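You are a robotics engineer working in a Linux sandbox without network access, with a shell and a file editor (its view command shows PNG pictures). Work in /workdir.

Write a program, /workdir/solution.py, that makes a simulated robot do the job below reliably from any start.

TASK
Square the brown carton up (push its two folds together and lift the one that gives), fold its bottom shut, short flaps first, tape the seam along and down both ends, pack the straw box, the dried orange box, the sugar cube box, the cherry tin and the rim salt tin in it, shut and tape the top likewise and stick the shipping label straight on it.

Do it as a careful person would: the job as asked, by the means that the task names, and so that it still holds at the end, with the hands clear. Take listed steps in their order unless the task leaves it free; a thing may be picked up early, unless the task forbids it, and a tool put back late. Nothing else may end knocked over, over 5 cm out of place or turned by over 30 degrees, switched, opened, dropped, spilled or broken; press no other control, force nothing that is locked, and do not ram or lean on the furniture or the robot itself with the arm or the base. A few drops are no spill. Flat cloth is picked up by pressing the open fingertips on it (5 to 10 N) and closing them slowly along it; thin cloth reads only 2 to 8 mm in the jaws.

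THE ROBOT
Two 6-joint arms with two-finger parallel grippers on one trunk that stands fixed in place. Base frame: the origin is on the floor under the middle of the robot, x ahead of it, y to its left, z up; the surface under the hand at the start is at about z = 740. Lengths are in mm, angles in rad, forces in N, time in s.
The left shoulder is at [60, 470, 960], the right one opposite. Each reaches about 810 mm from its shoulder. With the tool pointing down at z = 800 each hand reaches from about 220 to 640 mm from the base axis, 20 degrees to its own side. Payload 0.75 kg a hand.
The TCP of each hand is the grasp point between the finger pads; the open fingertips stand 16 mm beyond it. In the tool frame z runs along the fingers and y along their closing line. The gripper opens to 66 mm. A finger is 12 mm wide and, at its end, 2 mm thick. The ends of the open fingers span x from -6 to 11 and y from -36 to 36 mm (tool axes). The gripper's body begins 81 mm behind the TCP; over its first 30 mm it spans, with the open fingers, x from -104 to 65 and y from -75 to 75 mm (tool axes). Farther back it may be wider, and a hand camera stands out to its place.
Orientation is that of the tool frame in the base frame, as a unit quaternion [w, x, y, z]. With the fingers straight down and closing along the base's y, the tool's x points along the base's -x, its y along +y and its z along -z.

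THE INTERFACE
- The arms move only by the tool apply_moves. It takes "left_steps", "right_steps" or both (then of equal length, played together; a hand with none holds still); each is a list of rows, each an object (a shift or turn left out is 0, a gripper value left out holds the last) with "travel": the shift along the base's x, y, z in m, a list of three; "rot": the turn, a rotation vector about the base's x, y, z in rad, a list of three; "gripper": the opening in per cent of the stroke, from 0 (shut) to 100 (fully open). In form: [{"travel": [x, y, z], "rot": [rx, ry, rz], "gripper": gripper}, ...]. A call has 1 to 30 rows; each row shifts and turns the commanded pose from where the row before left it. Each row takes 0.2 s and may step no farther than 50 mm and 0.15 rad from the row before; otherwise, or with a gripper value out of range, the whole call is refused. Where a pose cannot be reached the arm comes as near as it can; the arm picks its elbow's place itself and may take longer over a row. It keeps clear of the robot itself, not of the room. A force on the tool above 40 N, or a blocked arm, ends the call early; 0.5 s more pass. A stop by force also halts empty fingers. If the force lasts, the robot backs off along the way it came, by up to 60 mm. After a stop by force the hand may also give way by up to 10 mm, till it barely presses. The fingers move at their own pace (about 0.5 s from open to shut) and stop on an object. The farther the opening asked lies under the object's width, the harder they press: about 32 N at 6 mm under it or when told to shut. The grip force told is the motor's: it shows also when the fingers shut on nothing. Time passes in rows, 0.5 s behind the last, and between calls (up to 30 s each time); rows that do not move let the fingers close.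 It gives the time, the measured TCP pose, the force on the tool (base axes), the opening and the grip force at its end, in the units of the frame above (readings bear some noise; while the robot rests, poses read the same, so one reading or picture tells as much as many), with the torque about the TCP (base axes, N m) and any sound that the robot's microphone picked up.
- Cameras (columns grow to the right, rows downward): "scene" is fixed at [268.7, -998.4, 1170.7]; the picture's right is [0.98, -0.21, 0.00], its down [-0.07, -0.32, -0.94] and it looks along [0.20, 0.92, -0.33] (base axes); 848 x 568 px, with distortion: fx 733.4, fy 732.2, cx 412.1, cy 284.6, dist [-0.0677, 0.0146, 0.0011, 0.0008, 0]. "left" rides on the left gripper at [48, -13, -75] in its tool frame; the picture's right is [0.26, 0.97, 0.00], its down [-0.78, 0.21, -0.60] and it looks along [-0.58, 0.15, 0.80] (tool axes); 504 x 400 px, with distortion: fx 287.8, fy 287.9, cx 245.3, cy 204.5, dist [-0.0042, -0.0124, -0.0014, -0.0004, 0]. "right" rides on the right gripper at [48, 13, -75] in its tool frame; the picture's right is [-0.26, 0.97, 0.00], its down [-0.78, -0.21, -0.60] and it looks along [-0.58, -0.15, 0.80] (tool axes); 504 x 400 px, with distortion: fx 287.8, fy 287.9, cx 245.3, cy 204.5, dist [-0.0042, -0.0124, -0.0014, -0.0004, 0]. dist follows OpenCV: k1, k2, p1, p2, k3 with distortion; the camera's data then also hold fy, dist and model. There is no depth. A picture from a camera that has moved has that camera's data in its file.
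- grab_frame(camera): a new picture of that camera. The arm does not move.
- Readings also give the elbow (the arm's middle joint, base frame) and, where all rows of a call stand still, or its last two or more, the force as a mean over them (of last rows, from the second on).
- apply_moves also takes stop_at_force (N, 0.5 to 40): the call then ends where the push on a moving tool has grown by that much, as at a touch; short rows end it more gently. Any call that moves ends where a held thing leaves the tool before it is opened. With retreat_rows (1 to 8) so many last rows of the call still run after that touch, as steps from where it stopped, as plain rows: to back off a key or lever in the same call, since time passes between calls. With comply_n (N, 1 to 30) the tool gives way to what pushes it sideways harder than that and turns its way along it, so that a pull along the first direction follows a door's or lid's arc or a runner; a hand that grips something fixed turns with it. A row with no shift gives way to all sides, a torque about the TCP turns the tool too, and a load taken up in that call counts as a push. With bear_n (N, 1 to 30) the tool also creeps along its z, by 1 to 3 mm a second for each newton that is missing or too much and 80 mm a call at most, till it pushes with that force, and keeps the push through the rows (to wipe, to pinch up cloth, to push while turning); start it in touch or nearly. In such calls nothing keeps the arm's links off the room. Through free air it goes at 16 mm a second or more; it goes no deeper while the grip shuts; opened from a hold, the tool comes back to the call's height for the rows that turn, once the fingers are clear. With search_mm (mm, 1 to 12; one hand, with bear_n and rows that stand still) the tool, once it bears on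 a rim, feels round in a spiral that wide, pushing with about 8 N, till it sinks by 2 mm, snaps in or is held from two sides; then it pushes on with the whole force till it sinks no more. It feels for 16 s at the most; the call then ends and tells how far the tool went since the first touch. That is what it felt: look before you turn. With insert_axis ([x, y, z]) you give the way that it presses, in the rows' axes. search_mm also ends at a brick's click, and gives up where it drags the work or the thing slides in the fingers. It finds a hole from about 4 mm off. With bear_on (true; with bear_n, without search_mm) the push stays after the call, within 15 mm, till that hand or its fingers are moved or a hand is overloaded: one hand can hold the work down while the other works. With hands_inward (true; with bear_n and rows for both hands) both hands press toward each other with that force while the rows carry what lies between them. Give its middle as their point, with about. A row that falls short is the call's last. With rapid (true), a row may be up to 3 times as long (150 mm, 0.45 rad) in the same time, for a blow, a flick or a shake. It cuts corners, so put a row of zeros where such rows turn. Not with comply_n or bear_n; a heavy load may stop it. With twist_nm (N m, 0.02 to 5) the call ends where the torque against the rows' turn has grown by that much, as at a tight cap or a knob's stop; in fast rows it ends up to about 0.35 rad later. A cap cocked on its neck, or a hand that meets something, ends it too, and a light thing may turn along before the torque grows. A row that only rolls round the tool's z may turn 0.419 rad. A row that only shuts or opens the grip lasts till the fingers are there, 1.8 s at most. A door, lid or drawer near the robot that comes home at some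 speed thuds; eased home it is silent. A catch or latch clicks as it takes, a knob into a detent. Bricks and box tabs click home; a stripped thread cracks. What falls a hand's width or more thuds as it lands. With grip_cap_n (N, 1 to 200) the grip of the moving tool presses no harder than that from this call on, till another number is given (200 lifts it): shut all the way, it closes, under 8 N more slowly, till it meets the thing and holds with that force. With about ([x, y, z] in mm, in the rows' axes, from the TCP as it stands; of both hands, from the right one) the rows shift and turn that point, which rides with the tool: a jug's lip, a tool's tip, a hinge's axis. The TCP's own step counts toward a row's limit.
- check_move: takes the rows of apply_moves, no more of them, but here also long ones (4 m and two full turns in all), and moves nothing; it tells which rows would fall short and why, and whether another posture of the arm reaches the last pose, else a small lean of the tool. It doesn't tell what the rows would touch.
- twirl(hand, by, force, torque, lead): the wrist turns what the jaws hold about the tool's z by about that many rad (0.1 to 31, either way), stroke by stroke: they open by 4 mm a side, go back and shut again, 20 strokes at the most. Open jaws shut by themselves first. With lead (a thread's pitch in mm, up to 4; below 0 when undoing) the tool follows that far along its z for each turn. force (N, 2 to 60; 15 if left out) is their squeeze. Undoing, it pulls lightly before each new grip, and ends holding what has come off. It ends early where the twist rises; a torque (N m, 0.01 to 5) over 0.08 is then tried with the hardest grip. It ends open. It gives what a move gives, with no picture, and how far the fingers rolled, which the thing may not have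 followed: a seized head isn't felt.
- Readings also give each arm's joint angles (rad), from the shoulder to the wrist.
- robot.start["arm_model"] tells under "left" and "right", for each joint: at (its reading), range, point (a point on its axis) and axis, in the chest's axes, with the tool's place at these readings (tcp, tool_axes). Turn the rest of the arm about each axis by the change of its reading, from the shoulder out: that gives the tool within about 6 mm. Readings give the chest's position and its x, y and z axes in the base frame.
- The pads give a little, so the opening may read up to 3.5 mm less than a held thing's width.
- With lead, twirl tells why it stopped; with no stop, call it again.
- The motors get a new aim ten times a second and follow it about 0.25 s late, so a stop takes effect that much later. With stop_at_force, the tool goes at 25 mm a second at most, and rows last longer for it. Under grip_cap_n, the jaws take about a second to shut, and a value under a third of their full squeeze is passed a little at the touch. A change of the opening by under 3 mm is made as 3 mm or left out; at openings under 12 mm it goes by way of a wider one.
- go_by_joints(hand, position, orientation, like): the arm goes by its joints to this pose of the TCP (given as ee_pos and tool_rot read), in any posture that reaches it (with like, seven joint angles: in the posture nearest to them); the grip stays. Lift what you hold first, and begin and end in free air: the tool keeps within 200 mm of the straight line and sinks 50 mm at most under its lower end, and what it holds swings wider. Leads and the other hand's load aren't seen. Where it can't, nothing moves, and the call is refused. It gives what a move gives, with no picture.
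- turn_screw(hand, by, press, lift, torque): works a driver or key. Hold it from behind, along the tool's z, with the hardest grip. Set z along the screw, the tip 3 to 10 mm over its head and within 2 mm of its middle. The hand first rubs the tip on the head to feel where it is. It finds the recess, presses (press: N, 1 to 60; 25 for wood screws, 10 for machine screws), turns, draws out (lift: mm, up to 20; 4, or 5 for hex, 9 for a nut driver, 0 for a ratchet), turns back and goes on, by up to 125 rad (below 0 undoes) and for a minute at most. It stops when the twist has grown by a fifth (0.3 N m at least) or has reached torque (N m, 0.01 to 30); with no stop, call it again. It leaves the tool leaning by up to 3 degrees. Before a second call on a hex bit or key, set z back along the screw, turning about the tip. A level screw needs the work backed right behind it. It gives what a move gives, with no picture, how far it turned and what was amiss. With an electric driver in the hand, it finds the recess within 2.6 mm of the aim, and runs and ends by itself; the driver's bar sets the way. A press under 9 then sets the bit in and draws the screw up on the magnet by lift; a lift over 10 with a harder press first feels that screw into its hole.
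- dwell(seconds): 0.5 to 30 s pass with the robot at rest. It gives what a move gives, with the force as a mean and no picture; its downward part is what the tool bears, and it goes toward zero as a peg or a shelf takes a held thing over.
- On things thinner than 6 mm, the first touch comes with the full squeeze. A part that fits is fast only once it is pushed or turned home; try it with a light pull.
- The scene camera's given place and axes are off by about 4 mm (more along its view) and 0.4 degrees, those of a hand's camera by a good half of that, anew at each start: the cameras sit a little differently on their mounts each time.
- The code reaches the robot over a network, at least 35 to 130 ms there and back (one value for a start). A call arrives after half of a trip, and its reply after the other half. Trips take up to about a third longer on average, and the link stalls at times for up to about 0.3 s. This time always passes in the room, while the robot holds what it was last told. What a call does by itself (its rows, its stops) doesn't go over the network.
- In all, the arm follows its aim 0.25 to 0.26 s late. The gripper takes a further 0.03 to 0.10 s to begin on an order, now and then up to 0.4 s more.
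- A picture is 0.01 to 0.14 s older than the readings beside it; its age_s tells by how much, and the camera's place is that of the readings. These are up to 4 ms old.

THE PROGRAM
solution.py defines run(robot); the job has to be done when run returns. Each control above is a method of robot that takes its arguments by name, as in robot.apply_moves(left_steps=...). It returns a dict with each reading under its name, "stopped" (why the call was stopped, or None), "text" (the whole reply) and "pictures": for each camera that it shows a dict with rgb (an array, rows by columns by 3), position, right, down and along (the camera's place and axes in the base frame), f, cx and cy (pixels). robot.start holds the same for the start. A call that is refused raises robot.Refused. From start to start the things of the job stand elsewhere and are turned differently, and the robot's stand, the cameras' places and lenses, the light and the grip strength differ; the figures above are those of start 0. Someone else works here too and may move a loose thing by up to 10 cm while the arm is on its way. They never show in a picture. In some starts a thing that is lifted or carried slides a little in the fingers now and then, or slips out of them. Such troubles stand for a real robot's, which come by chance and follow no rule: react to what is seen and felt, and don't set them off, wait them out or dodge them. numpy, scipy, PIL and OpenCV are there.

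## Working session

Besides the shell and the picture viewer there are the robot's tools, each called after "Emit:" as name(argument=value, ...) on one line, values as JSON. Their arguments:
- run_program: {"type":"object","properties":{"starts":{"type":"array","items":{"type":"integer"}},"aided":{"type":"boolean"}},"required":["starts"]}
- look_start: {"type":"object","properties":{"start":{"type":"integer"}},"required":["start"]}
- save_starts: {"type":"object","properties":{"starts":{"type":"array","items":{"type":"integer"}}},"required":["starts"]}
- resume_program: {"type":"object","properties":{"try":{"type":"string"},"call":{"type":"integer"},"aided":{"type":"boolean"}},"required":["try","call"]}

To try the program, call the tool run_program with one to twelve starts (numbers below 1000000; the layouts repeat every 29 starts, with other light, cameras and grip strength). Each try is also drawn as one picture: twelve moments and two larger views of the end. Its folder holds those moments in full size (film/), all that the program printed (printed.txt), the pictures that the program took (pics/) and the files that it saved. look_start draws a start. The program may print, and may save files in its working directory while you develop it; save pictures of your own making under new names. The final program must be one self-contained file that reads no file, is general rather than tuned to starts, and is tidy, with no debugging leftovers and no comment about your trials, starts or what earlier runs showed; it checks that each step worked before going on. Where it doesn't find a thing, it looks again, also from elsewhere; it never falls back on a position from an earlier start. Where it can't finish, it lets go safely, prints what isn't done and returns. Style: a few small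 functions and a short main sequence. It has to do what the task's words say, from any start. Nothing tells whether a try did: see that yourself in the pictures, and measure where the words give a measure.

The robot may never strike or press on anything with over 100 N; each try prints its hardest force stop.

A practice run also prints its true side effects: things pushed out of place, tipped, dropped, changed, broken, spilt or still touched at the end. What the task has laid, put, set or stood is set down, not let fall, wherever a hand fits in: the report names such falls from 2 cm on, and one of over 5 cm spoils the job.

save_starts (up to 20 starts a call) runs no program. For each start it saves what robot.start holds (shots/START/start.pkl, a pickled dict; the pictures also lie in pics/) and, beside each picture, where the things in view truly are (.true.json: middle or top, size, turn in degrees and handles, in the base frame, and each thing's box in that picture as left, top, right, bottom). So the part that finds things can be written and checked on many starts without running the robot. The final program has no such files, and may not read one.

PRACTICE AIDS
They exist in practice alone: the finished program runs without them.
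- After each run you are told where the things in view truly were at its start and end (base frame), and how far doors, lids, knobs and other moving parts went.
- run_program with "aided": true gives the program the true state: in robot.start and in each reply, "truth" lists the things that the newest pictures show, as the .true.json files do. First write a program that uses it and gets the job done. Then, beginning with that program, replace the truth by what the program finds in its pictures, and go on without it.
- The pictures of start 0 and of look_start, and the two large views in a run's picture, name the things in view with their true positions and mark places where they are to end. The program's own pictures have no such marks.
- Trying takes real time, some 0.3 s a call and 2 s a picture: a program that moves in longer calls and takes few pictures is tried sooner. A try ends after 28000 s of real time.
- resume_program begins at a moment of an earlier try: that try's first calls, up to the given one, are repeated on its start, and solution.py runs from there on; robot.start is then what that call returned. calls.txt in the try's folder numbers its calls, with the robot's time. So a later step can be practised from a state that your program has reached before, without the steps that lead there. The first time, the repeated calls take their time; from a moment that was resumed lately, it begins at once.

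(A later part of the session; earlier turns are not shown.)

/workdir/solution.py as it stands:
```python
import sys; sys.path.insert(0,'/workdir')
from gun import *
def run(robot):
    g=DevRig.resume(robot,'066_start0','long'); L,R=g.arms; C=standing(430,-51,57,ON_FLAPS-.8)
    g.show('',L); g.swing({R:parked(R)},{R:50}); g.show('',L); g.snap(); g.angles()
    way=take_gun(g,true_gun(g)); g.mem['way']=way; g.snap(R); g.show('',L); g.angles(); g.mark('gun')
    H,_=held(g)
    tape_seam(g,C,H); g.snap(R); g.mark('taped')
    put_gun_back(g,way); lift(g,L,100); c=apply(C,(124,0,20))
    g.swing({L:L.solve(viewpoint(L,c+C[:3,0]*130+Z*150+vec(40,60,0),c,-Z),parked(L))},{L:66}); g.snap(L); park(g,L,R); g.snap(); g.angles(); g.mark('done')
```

```bash
cd /workdir && ls && wc -l core.py steps.py gun.py fake.py dev.py solution.py && cat core.py
```

```text
__pycache__
cal1.py
cal2.py
cal3.py
cal4.py
cal5.py
cal6.py
cal_006_start0.pkl
cal_006_start3.pkl
cols.py
comp.py
core.py
crop.py
dev.py
ex.py
fake.py
ff.py
fing.py
g1.py
g2.py
gun.py
lay.py
lib.py
mont.py
pics
runs
sheet.py
shots
solution.py
sq2.py
start0
steps.py
t1.py
t2.py
t3.py
t4.py
t5.py
t6.py
t7.py
t8.py
v
vis.py
vs.py
  625 core.py
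  392 steps.py
   39 gun.py
   70 fake.py
   69 dev.py
   10 solution.py
 1205 total
import cv2
import numpy as np
from scipy.ndimage import map_coordinates
from scipy.optimize import least_squares
from scipy.spatial.transform import Rotation

X, Y, Z = np.eye(3)
TABLE = 740.0


class Failed(Exception):
    """A step that could not be done."""


# ---------------------------------------------------------------- geometry

def vec(*values):
    return np.array(values, float)


def unit(v):
    return np.asarray(v, float) / np.linalg.norm(v)


def rot(vector):
    return cv2.Rodrigues(np.asarray(vector, float))[0]


def turn(axis, degrees):
    return rot(unit(axis) * np.radians(degrees))


def rotvec(matrix):
    return Rotation.from_matrix(matrix).as_rotvec()


def cos(degrees):
    return np.cos(np.radians(degrees))


def sin(degrees):
    return np.sin(np.radians(degrees))


def pose(position=(0, 0, 0), axes=np.eye(3)):
    m = np.eye(4)
    m[:3, :3], m[:3, 3] = axes, position
    return m


def inverse(m):
    return pose(-m[:3, :3].T @ m[:3, 3], m[:3, :3].T)


def apply(m, points):
    return np.asarray(points, float) @ m[:3, :3].T + m[:3, 3]


def shifted(m, by):
    return pose(m[:3, 3] + by, m[:3, :3])


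def axes_from(z, x=None, y=None):
    """Axes with the given z and with x (or y) as near as may be to the one given."""
    z = unit(z)
    y = unit(np.cross(z, x)) if x is not None else unit(y - z * (z @ y))
    return np.column_stack([np.cross(y, z), y, z])


def between(a, b, t):
    return pose(a[:3, 3] + (b[:3, 3] - a[:3, 3]) * t, rot(rotvec(b[:3, :3] @ a[:3, :3].T) * t) @ a[:3, :3])


def gap(a, b):
    """Distance (mm) and angle (rad) between two poses."""
    return np.linalg.norm(a[:3, 3] - b[:3, 3]), np.linalg.norm(rotvec(b[:3, :3] @ a[:3, :3].T))


# ---------------------------------------------------------------- the arms

UPPER_ARM, FOREARM, HAND, CRANK = 305.94, 300.0, 199.7, 0.1974
LOW = vec(-3.054, -1.815, 0.035, -3.054, -1.833, -3.054)
HIGH = vec(3.054, 1.222, 3.107, 3.054, 2.199, 3.054)
SOFTNESS = vec(0.33, 0.33, 0.25, 0.7, 0.4, 3.0)     # of the joints, in degrees per N m
STROKE = 66.0


class Arm:
    """Kinematics of one arm, the errors of its readings and what it was last told."""

    def __init__(self, name, side):
        self.name, self.side = name, side
        self.shoulder = vec(60, 470 * side, 960)
        self.camera = pose((48, -13 * side, -75), axes_from((-0.577, 0.154 * side, 0.802), x=(0.257 * side, 0.966, 0)))
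        self.offset = np.zeros(6)       # true joint angles less the read ones
        self.mount = np.zeros(6)        # the camera's true place on the hand less the given one
        self.tip = np.zeros(3)          # the fingers' true place on the hand less the given one
        self.bias = np.zeros(6)         # learned part of how far the joints trail everywhere
        self.trim = np.zeros(6)         # and in the present posture
        self.slack = np.zeros(6)        # which way each joint last moved, -1 to 1
        self.load = np.zeros(3)         # the force that the tool is to exert
        self.adrift = False             # whether its command is known only roughly
        self.read = self.q = self.aim = None

    def chain(self, q):
        """Tool pose, and a point on and the direction of each joint's axis."""
        base = rot(-self.side * q[0] * Z)
        elbow = self.shoulder + base @ rot(Y * (q[1] + CRANK)) @ Z * UPPER_ARM
        fore = base @ rot(Y * (q[1] + q[2]))
        wrist = elbow + fore[:, 2] * FOREARM
        rolled = fore @ rot(-self.side * q[3] * Z)
        tool = rolled @ rot(Y * q[4]) @ rot(-self.side * q[5] * Z)
        points = np.array([self.shoulder, self.shoulder, elbow, wrist, wrist, wrist])
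        axes = np.array([-self.side * Z, base[:, 1], base[:, 1],
                         -self.side * fore[:, 2], rolled[:, 1], -self.side * tool[:, 2]])
        return pose(wrist + tool[:, 2] * HAND, tool), points, axes

    def nominal(self, q):
        return self.chain(q)[0]

    def forward(self, q):
        return self.nominal(q) @ pose(self.tip)

    def solutions(self, tool, margin=0.08):
        """The elbow-up joint angles that give this tool pose, within the joints' ranges."""
        w = apply(tool, -self.tip - Z * HAND) - self.shoulder
        d = np.linalg.norm(w)
        if not 120 < d < UPPER_ARM + FOREARM - 3:
            return []
        heading, slope = np.arctan2(w[1], w[0]), np.arctan2(np.hypot(w[0], w[1]), w[2])
        upper = slope - np.arccos((UPPER_ARM ** 2 + d * d - FOREARM ** 2) / (2 * UPPER_ARM * d)) - CRANK
        fore = slope + np.arccos((FOREARM ** 2 + d * d - UPPER_ARM ** 2) / (2 * FOREARM * d))
        m = (rot(heading * Z) @ rot(fore * Y)).T @ tool[:3, :3]
        found = []
        for s in (1, -1):
            q = vec(-self.side * heading, upper, fore - upper, -self.side * np.arctan2(s * m[1, 2], s * m[0, 2]),
                    s * np.arccos(np.clip(m[2, 2], -1, 1)), -self.side * np.arctan2(s * m[2, 1], -s * m[2, 0]))
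            if (q - self.offset > LOW + margin).all() and (q - self.offset < HIGH - margin).all():
                found.append(q)
        return found

    def solve(self, tool, near):
        found = self.solutions(tool)
        if not found:
            raise Failed(f"the {self.name} arm cannot reach {np.round(tool[:3, 3])}")
        return min(found, key=lambda q: np.abs(q - near).sum())

    def weight_torques(self, q):
        """Torque (N m) of the arm's own weight about the shoulder and the elbow."""
        tool, (shoulder, _, elbow, wrist, _, _), axes = self.chain(q)
        ahead = np.cross(axes[1], Z) * 9.81e-3
        hand, fore = wrist + tool[:3, 2] * 75, (elbow + wrist) / 2
        return (ahead @ (0.56 * (elbow - shoulder) + 0.75 * (fore - shoulder) + hand - shoulder),
                ahead @ (0.75 * (fore - elbow) + hand - elbow))

    def true_joints(self, read):
        return read + self.offset + vec(0, np.radians(0.025) * (self.weight_torques(read)[0] - 6), 0, 0, 0, 0)

    def aim_for(self, q, slack):
        """The pose to command so that, after sag, friction and load, the joints truly stand at q."""
        shoulder, elbow = self.weight_torques(q)
        tool, points, axes = self.chain(q)
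        wrist = axes @ np.cross(Z, tool[:3, 2])
        sag = vec(0, -0.18 * shoulder, -0.08 * elbow, -0.55 * wrist[3], -0.35 * wrist[4], 0)
        friction = vec(0.2, 0.44 + 0.08 * abs(shoulder), 0.45, 0.17, 0.21, 0.24)
        strain = SOFTNESS * (np.cross(axes, tool[:3, 3] - points) @ self.load) / 1000
        lead = np.radians(sag + friction * slack + strain) + self.bias + self.trim
        return self.nominal(2 * q - self.true_joints(q) + lead)

    @property
    def goal(self):
        """Where the tool is meant to be."""
        return self.forward(self.q)

    @property
    def tool(self):
        """Where the tool truly is."""
        return self.forward(self.true_joints(self.read))


class Rig:
    """Both arms and the cameras, in true coordinates."""

    def __init__(self, robot):
        self.robot = robot
        self.left, self.right = self.arms = Arm("left", 1), Arm("right", -1)
        self.tones = {}
        self.take(robot.start)
        for arm in self.arms:
            self.jump(arm, parked(arm))

    def take(self, reply):
        if "left_ee_pos" in reply:
            self.reply = reply
            for arm in self.arms:
                arm.read = np.delete(reply[arm.name + "_joint angles"], 2).astype(float)
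        return reply

    def call(self, control, **arguments):
        return self.take(getattr(self.robot, control)(**arguments))

    def jump(self, arm, q):
        """Go far by the robot's own planner, which also makes its command known."""
        arm.q, arm.slack, arm.trim = q, np.sign(q - arm.read), np.zeros(6)
        arm.aim, arm.adrift = arm.aim_for(q, arm.slack), False
        self.call("go_by_joints", hand=arm.name, position=arm.aim[:3, 3].tolist(), like=np.insert(q, 2, 0).tolist(),
                  orientation=np.roll(Rotation.from_matrix(arm.aim[:3, :3]).as_quat(), 1).tolist())

    def resync(self, arm):
        arm.q, arm.slack, arm.trim, arm.load = arm.true_joints(arm.read), np.zeros(6), np.zeros(6), np.zeros(3)
        arm.aim, arm.adrift = arm.aim_for(arm.q, arm.slack), True

    def width(self, arm):
        return self.reply[arm.name + "_grip_width"]

    def force(self, arm):
        return np.array(self.reply[arm.name + "_force"], float)

    def look(self, arm=None):
        """A new picture from a hand's camera, or from the scene's."""
        name = arm.name if arm else "scene"
        view = View(self.call("grab_frame", camera=name)["pictures"][name], arm)
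        self.tones.setdefault(name, view.balance(self.tones.get(name)))
        return view

    def play(self, tracks, grips=None, loads=None, **options):
        """Run through lists of joint angles, one row each, easing into the loads. True unless it was stopped."""
        count = max(len(track) for track in tracks.values())
        for first in range(0, count, 30):
            steps = {}
            for arm, track in tracks.items():
                rows = steps[arm.name + "_steps"] = []
                for i in range(first, min(first + 30, count)):
                    q = track[min(i, len(track) - 1)]
                    arm.slack = np.clip(arm.slack + (q - arm.q) / 0.004, -1, 1)
                    arm.trim = arm.trim * np.exp(-np.abs(q - arm.q) / 0.1)
                    if loads and arm in loads:
                        arm.load = arm.load + (loads[arm] - arm.load) / (count - i)
                    aim = arm.aim_for(q, arm.slack)
                    distance, angle = gap(arm.aim, aim)
                    aim = between(arm.aim, aim, min(1, 49.5 / max(distance, 1), 0.149 / max(angle, 0.01)))
                    rows.append({"travel": ((aim[:3, 3] - arm.aim[:3, 3]) / 1000).tolist(),
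                                 "rot": rotvec(aim[:3, :3] @ arm.aim[:3, :3].T).tolist()})
                    if grips and arm in grips:
                        rows[-1]["gripper"] = float(np.clip(100 * grips[arm] / STROKE, 0, 100))
                    arm.q, arm.aim = q, aim
            reply = self.call("apply_moves", **steps, **options)
            if reply["stopped"] or "out of reach" in reply["text"]:
                for arm in tracks:
                    self.resync(arm)
                return False
        return True

    def move(self, ways, speed=120, grips=None, **options):
        """Move the tools in straight lines through their lists of poses, in step with each other."""
        tracks = {arm: [arm.q] for arm in ways}
        for poses in zip(*ways.values()):
            starts = [arm.forward(tracks[arm][-1]) for arm in ways]
            longest = max(max(d, 330 * a) for d, a in map(gap, starts, poses))
            count = max(1, int(np.ceil(longest / (0.2 * speed))))
            for arm, start, end in zip(ways, starts, poses):
                for i in range(count):
                    tracks[arm].append(arm.solve(between(start, end, (i + 1) / count), tracks[arm][-1]))
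        return self.play({arm: track[1:] for arm, track in tracks.items()}, grips, **options)

    def go(self, arm, *poses, grip=None, **options):
        return self.move({arm: poses}, grips=None if grip is None else {arm: grip}, **options)

    def swing(self, targets, grips=None, speed=190):
        """Move to the given joint angles through joint space."""
        tracks = {}
        for arm, q in targets.items():
            if arm.adrift or q[4] * arm.q[4] < 0.03:
                self.jump(arm, q)
            fine = [arm.forward(arm.q + (q - arm.q) * t) for t in np.linspace(0, 1, 13)]
            longest = 12 * max(max(d, 330 * a) for d, a in map(gap, fine, fine[1:]))
            count = int(max(longest, 200 * np.abs(q - arm.q).max()) / (0.2 * speed)) + 1
            tracks[arm] = [arm.q + (q - arm.q) * (i + 1) / count for i in range(count)]
        return self.play(tracks, grips)

    def grip(self, arm, width, **options):
        return self.play({arm: [arm.q]}, {arm: width}, **options)

    def bear(self, loads, rows=4):
        """Where the tools stand, come to exert these forces."""
        return self.play({arm: [arm.q] * rows for arm in loads}, loads=loads)

    def settle(self, *arms, within=1.2):
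        """In free air, take out what the joints still trail."""
        for _ in range(3):
            late = [arm for arm in arms if gap(arm.tool, arm.goal)[0] > within]
            if not late:
                return
            for arm in late:
                error = arm.q - arm.true_joints(arm.read)
                off = np.abs(error) > 0.0015
                arm.bias = arm.bias + 0.1 * error
                arm.trim = arm.trim + off * np.where(error * arm.slack > 0, 0.8, 0.4) * error
                arm.slack = np.where(off, np.sign(error), arm.slack)
            self.play({arm: [arm.q] for arm in late})


# ---------------------------------------------------------------- pictures

CARD_WARMTH = 0.35      # log(red / blue) of the carton, above the table's


class View:
    """A picture, with the true place of the camera that took it."""

    def __init__(self, picture, arm=None):
        self.rgb, self.arm = picture["rgb"], arm
        self.matrix = np.array([[picture["f"], 0, picture["cx"]], [0, picture["fy"], picture["cy"]], [0, 0, 1]])
        self.dist = np.array(picture["dist"], float)
        self.pose = pose(picture["position"], axes_from(picture["along"], x=picture["right"]))
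        if arm:
            self.read = arm.read
            self.on_hand = inverse(arm.nominal(arm.read)) @ self.pose
            self.place()
        smooth = cv2.GaussianBlur(self.rgb.astype(np.float32), (0, 0), 0.7) + 4
        red, green, blue = np.log(smooth).transpose(2, 0, 1)
        self.warm, self.green, self.bright = red - blue, green - (red + blue) / 2, smooth.max(2)

    def place(self):
        """Work out a hand camera's true pose from what is known of its arm's errors."""
        arm = self.arm
        self.mounted = pose(self.on_hand[:3, 3] + arm.mount[:3], rot(arm.mount[3:]) @ self.on_hand[:3, :3])
        self.tool = arm.forward(arm.true_joints(self.read))
        self.pose = self.tool @ self.mounted

    def balance(self, tone=None):
        """Make the colours relative to the table's; without a guess at its tone, find it beside the carton's."""
        grid = np.stack(np.meshgrid(np.arange(280, 660, 5.0), np.arange(-480, 520, 5.0), [TABLE]), -1).reshape(-1, 3)
        warm, green, bright = (self.sample(image, grid) for image in (self.warm, self.green, self.bright))
        lit = (bright > 60) & (np.abs(green) < 0.13)
        if tone is None:
            levels = np.arange(-0.2, 1.0, 0.01)
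            table, card = ((np.abs(warm[lit, None] - levels - d) < 0.05).sum(0) for d in (0, CARD_WARMTH))
            tone = vec(levels[np.argmax(table * (card + 0.1 * lit.sum()))], 0.02)
        table = lit & (np.abs(warm - tone[0]) < 0.09)
        if table.sum() > 150:
            tone = vec(np.median(warm[table]), np.median(green[table]))
        self.warm, self.green = self.warm - tone[0], self.green - tone[1]
        return tone

    def cardboard(self):
        """How much each pixel looks like the carton, and how much like the table."""
        plain = ramp(np.abs(self.green - 0.01), 0.17, 0.1)
        warm = ramp(self.warm, 0.02, CARD_WARMTH - 0.02)
        return (warm * plain * ramp(self.warm, 0.72, 0.58) * ramp(self.bright, 28, 42),
                (1 - warm) * ramp(self.bright, 45, 60))

    def project(self, points, camera=None):
        camera = self.pose if camera is None else camera
        c = (np.asarray(points, float) - camera[:3, 3]) @ camera[:3, :3]
        depth = np.maximum(c[..., 2], 5)
        x, y = c[..., 0] / depth, c[..., 1] / depth
        k1, k2, p1, p2, k3 = self.dist
        r2 = np.minimum(x * x + y * y, 1.6)
        scale = 1 + r2 * (k1 + r2 * (k2 + r2 * k3))
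        u = x * scale + 2 * p1 * x * y + p2 * (r2 + 2 * x * x)
        v = y * scale + p1 * (r2 + 2 * y * y) + 2 * p2 * x * y
        return np.stack([u, v], -1) * self.matrix[[0, 1], [0, 1]] + self.matrix[:2, 2]

    def sample(self, image, points, outside=0):
        uv = self.project(points)
        return map_coordinates(image, [uv[..., 1], uv[..., 0]], order=1, cval=outside)

    def on_level(self, pixels, z):
        flat = cv2.undistortPoints(np.asarray(pixels, float).reshape(-1, 1, 2), self.matrix, self.dist).reshape(-1, 2)
        rays = np.c_[flat, np.ones(len(flat))] @ self.pose[:3, :3].T
        return self.pose[:3, 3] + rays * ((z - self.pose[2, 3]) / rays[:, 2:])


# ---------------------------------------------------------------- fitting shapes to pictures

CUBE = np.array([[i, j, k] for i in (-0.5, 0.5) for j in (-0.5, 0.5) for k in (-0.5, 0.5)])


def block(centre, size, axes=np.eye(3)):
    return np.asarray(centre, float) + (CUBE * size) @ axes.T


def ramp(image, low, high):
    return np.clip((image - low) / (high - low), 0, 1)


def hulls(view, parts, camera=None):
    """The picture of convex parts: their corners' pixels, the order round each, and the mask of all."""
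    pixels = view.project(parts, camera)
    rings = [cv2.convexHull(p.astype(np.float32), returnPoints=False)[:, 0] for p in pixels]
    mask = np.zeros(view.bright.shape, np.uint8)
    for p, ring in zip(pixels, rings):
        cv2.fillConvexPoly(mask, np.round(p[ring] * 8).astype(np.int32), 1, shift=3)
    return pixels, rings, cv2.morphologyEx(mask, cv2.MORPH_CLOSE, np.ones((5, 5), np.uint8))


def spots(parts, marks):
    """Points on edges, each given as part, corner, next corner and share of the way."""
    part, first, second = marks[:, :3].astype(int).T
    return parts[part, first] * (1 - marks[:, 3:]) + parts[part, second] * marks[:, 3:]


def outline(view, parts, camera=None, spacing=6):
    """Marks along the parts' common outline, with their pixels and outward normals."""
    pixels, rings, mask = hulls(view, parts, camera)
    marks, normals = [(0, 0, 0, 0)], [(0, 0)]
    for part, (p, ring) in enumerate(zip(pixels, rings)):
        for i, j in zip(ring, np.roll(ring, -1)):
            edge = p[j] - p[i]
            length = np.linalg.norm(edge)
            if 0.5 * spacing < length < 2000:
                normal = vec(edge[1], -edge[0]) / length
                count = max(1, int(length / spacing))
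                marks += [(part, i, j, (k + 0.5) / count) for k in range(count)]
                normals += [normal * np.sign(normal @ (p[i] - p.mean(0)))] * count
    marks, normals = np.array(marks, float)[1:], np.array(normals, float)[1:]
    at = view.project(spots(parts, marks), camera)
    beyond = at + 2 * normals
    keep = map_coordinates(mask, [beyond[:, 1], beyond[:, 0]], order=0, cval=1) == 0
    return marks[keep], at[keep], normals[keep]


def find_steps(inside, outside, at, normals, reach):
    """Along each normal, the pixel where 'inside' gives way to 'outside', and whether there is one."""
    along = np.arange(-reach - 3, reach + 3.1, 0.5)
    line = at[:, None] + normals[:, None] * along[None, :, None]
    ins, outs = (map_coordinates(image, [line[..., 1], line[..., 0]], order=1) for image in (inside, outside))
    ins, outs = (np.lib.stride_tricks.sliding_window_view(a, 13, axis=1) for a in (ins, outs))
    score = ins[..., :5].mean(2) * outs[..., 8:].mean(2)
    best = np.argmax(score * (1 - 0.2 * np.abs(along[6:-6]) / reach), 1)
    rows = np.arange(len(at))
    share = ins[rows, best] / (ins[rows, best] + outs[rows, best] + 1e-3)
    return score[rows, best] > 0.5, at + normals * (along[best + 6] + (share.sum(1) - 6.5) / 2)[:, None]


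def fit(views, build, start, sigma, reaches, colours, spacing=6):
    """Adjust the numbers of a shape, build(numbers), until its outline lies on the pictures' edges.

    Returns the numbers and the share of the outline's visible marks that found their edge."""
    numbers, images = np.array(start, float), [colours(view) for view in views]
    for reach in reaches:
        parts, matches, seen = build(numbers), [], 0
        for view, (inside, outside) in zip(views, images):
            marks, at, normals = outline(view, parts, spacing=spacing)
            if len(marks):
                found, edge = find_steps(inside, outside, at, normals, reach)
                matches.append((view, marks[found], edge[found], normals[found]))
                seen += (map_coordinates(inside + outside, [at[:, 1], at[:, 0]], order=0) > 0.5).sum()

        def misses(x):
            shape = build(x)
            return np.concatenate([((view.project(spots(shape, marks)) - edge) * normals).sum(1)
                                   for view, marks, edge, normals in matches] + [(x - start) / sigma])

        numbers = least_squares(misses, numbers, loss="soft_l1", f_scale=max(0.5, reach / 8),
                                x_scale=sigma, max_nfev=8).x
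    return numbers, (np.abs(misses(numbers)[:-len(numbers)]) < 1.5).sum() / max(seen, 25)


# ---------------------------------------------------------------- the carton's shape

LENGTH, WIDTH, BOARD, FLAP = 240.0, 170.0, 3.6, 86.0
HINGE_HEIGHTS = 51.0, 47.0      # of the long and the short flaps, from the walls' middle


def carton_parts(square, bottom=(0, 0, 0, 0), top=(0, 0, 0, 0)):
    """Walls and flaps round the carton's middle: x along it, y across it, z to its top.

    square is the angle at the folds; the flaps' angles go front, right, back, left, and 90 is shut."""
    across = vec(-cos(square), sin(square), 0) * WIDTH / 2
    corners = [X * LENGTH / 2 - across, -X * LENGTH / 2 - across, -X * LENGTH / 2 + across, X * LENGTH / 2 + across]
    parts = []
    for i in range(4):
        first, second = corners[i], corners[(i + 1) % 4]
        span, along, height = np.linalg.norm(second - first), unit(second - first), HINGE_HEIGHTS[i % 2]
        inward = vec(along[1], -along[0], 0)
        middle = (first + second - inward * BOARD) / 2
        parts.append(block(middle, (span, BOARD, 2 * height), np.column_stack([along, inward, Z])))
        for end, angle in ((-Z, bottom[i]), (Z, top[i])):
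            out, face = end * cos(angle) + inward * sin(angle), inward * cos(angle) - end * sin(angle)
            parts.append(block(middle + end * height + out * FLAP / 2, (span - 4, BOARD, FLAP),
                               np.column_stack([along, face, out])))
    return np.array(parts)


def on_table(x, y, heading, z=0):
    return pose((x, y, TABLE + z), turn(Z, heading))


LYING = np.column_stack([Y, Z, X])      # the carton on its front wall, its top away from the robot
FLAT = apply(pose(Z * (BOARD + WIDTH / 2 * sin(2)), LYING), carton_parts(2))
FINGERTIPS = np.array([[(x, side * (STROKE / 2 + y), z)
                        for z, xs, ys in ((16, (-1.2, 8.6), (0, 1.5)), (-6, (-7, 12.9), (1, 11.7)))
                        for x in xs for y in ys] for side in (1, -1)])


# ---------------------------------------------------------------- finding the flat carton, and calibrating on it

def find_flat_carton(views):
    """x, y and heading of the rectangle that holds the most cardboard, with the least round it."""
    xs, ys = np.arange(60, 900, 5.0), np.arange(-520, 560, 5.0)
    grid = np.stack([*np.meshgrid(xs, ys, indexing="ij"), np.full((len(xs), len(ys)), TABLE + 10)], -1)
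    evidence = np.clip(sum(view.sample(np.subtract(*view.cardboard()), grid) for view in views), -1, 1)
    patch = np.stack([*np.meshgrid(*[np.arange(-280, 281, 5.0)] * 2, indexing="ij"), np.zeros((113, 113))], -1)
    best = (0, None)
    for heading in range(-45, 46, 3):
        local = np.abs(patch @ turn(Z, heading))
        beyond = np.maximum(local[..., 0] - HINGE_HEIGHTS[0] - FLAP, local[..., 1] - (LENGTH + WIDTH) / 2)
        kernel = (beyond < 0) - 1.0 * ((beyond >= 0) & (beyond < 30))
        score = cv2.filter2D(evidence, -1, kernel / (beyond < 0).sum(), borderType=cv2.BORDER_CONSTANT)
        i, j = np.unravel_index(score.argmax(), score.shape)
        best = max(best, (score[i, j], (xs[i], ys[j], heading)), key=lambda entry: entry[0])
    return np.array(best[1]) if best[0] > 0.6 else None


def fit_fingers(arm, views):
    """Find the camera's place on the hand from where the open fingertips show."""
    for reach in (18, 8, 4, 3):
        matches = []
        for view in views:
            view.place()
            marks, at, normals = outline(view, FINGERTIPS, view.mounted, spacing=4)
            light = ramp(view.bright / np.percentile(view.bright[:150], 70), 0.35, 0.8)
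            found, edge = find_steps(1 - light, light, at, normals, reach)
            found &= spots(FINGERTIPS, marks)[:, 2] > -4
            matches.append((view, spots(FINGERTIPS, marks[found]), edge[found], normals[found]))

        def misses(x):
            return np.concatenate([((view.project(points, shifted(view.mounted, x - arm.mount[:3])) - edge) * normals)
                                   .sum(1) for view, points, edge, normals in matches] + [x / 2.5])

        arm.mount[:3] = least_squares(misses, arm.mount[:3], loss="soft_l1", f_scale=0.5).x


def fit_arms(arms, views, place):
    """Find the errors of the arms' readings, and the flat carton's place, from pictures of it."""
    spread = np.r_[np.radians([1, 0.7, 0.7, 2, 2, 2, 0.25, 0.25, 0.25]), 1.5, 1.5, 1.5]
    sigma, start = np.r_[100, 100, 20, spread, spread], np.r_[place, np.zeros(24)]
    numbers, images = start, [view.cardboard() for view in views]

    def adopt(x):
        for arm, errors in zip(arms, x[3:].reshape(2, -1)):
            arm.offset, arm.mount[3:], arm.tip = np.split(errors, (6, 9))
        for view in views:
            view.place()
        return apply(on_table(*x[:3]), FLAT)

    for reach in (36, 24, 12, 6, 3, 3):
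        parts, matches = adopt(numbers), []
        for view, (inside, outside) in zip(views, images):
            marks, at, normals = outline(view, parts, spacing=9)
            found, edge = find_steps(inside, outside, at, normals, reach)
            matches.append((view, marks[found], edge[found], normals[found]))

        def misses(x):
            shape = adopt(x)
            return np.concatenate([((view.project(spots(shape, marks)) - edge) * normals).sum(1)
                                   for view, marks, edge, normals in matches] + [2 * (x - start) / sigma])

        numbers = least_squares(misses, numbers, loss="soft_l1", f_scale=max(0.5, reach / 8),
                                x_scale=sigma, max_nfev=5).x
    left = np.abs(misses(numbers)[:-len(numbers)])
    return numbers[:3], (left < 1.5).sum() / len(views)


DOWN = turn(Y, 180)


def viewpoint(arm, eye, target, down):
    """The tool pose that puts the camera at eye, with target above the picture's middle."""
    axes = axes_from(np.subtract(target, eye), y=np.asarray(down, float)) @ turn(X, -10)
    return pose(eye, axes) @ inverse(arm.camera)


def parked(arm):
    return arm.solve(pose((290, 440 * arm.side, 1100), turn(Z, -20 * arm.side) @ DOWN), vec(0, 0, 1.5, 0, 1.5, 0))


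def park(rig, *arms):
    rig.swing({arm: parked(arm) for arm in arms}, {arm: STROKE for arm in arms})


def varied_postures(arm, target, count):
    """Joint angles that show the target to the arm's camera and differ as much as may be."""
    chance, found = np.random.default_rng(0), []
    for _ in range(1500):
        eye = chance.uniform((220, -60, 1040), (480, 430, 1260)) * (1, arm.side, 1)
        tool = viewpoint(arm, eye, target, turn(Z, chance.uniform(-180, 180)) @ X)
        if tool[2, 3] > 980 and tool[0, 3] < 500 and tool[2, 2] < -0.3:
            found += [q for q in arm.solutions(tool, 0.35) if q[4] > 0.35 and abs(q[3]) < 1.5 and abs(q[5]) < 2]
    found, chosen = np.array(found), [parked(arm)]
    for _ in range(count):
        apart = np.linalg.norm((found[:, None] - np.array(chosen)) * (3, 3, 2, 1, 1, 0.7), axis=2).min(1)
        chosen.append(found[apart.argmax()])
    return sorted(chosen[1:], key=lambda q: q[5])


def survey(rig):
    """Find the flat carton and calibrate both arms on it. Returns its x, y and heading, and the pictures."""
    views, place = [], None
    for across in (0, 150, -150):
        for arm in rig.arms:
            tool = viewpoint(arm, (330, 170 * arm.side + across, 1230), (440, across, TABLE), X)
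            for q in arm.solutions(tool)[:1]:
                rig.swing({arm: q})
                views.append(rig.look(arm))
                park(rig, arm)
        place = find_flat_carton(views)
        if place is not None:
            break
    else:
        raise Failed("the flat carton was not found")
    for arm in rig.arms:
        for q in varied_postures(arm, vec(*place[:2], TABLE), 8):
            rig.swing({arm: q})
            views.append(rig.look(arm))
        park(rig, arm)
        fit_fingers(arm, [view for view in views if view.arm is arm])
    place, matched = fit_arms(rig.arms, views, place)
    if matched < 35:
        raise Failed("the arms could not be calibrated on the carton")
    for arm in rig.arms:
        arm.q = arm.true_joints(arm.q)
    return place, views
```

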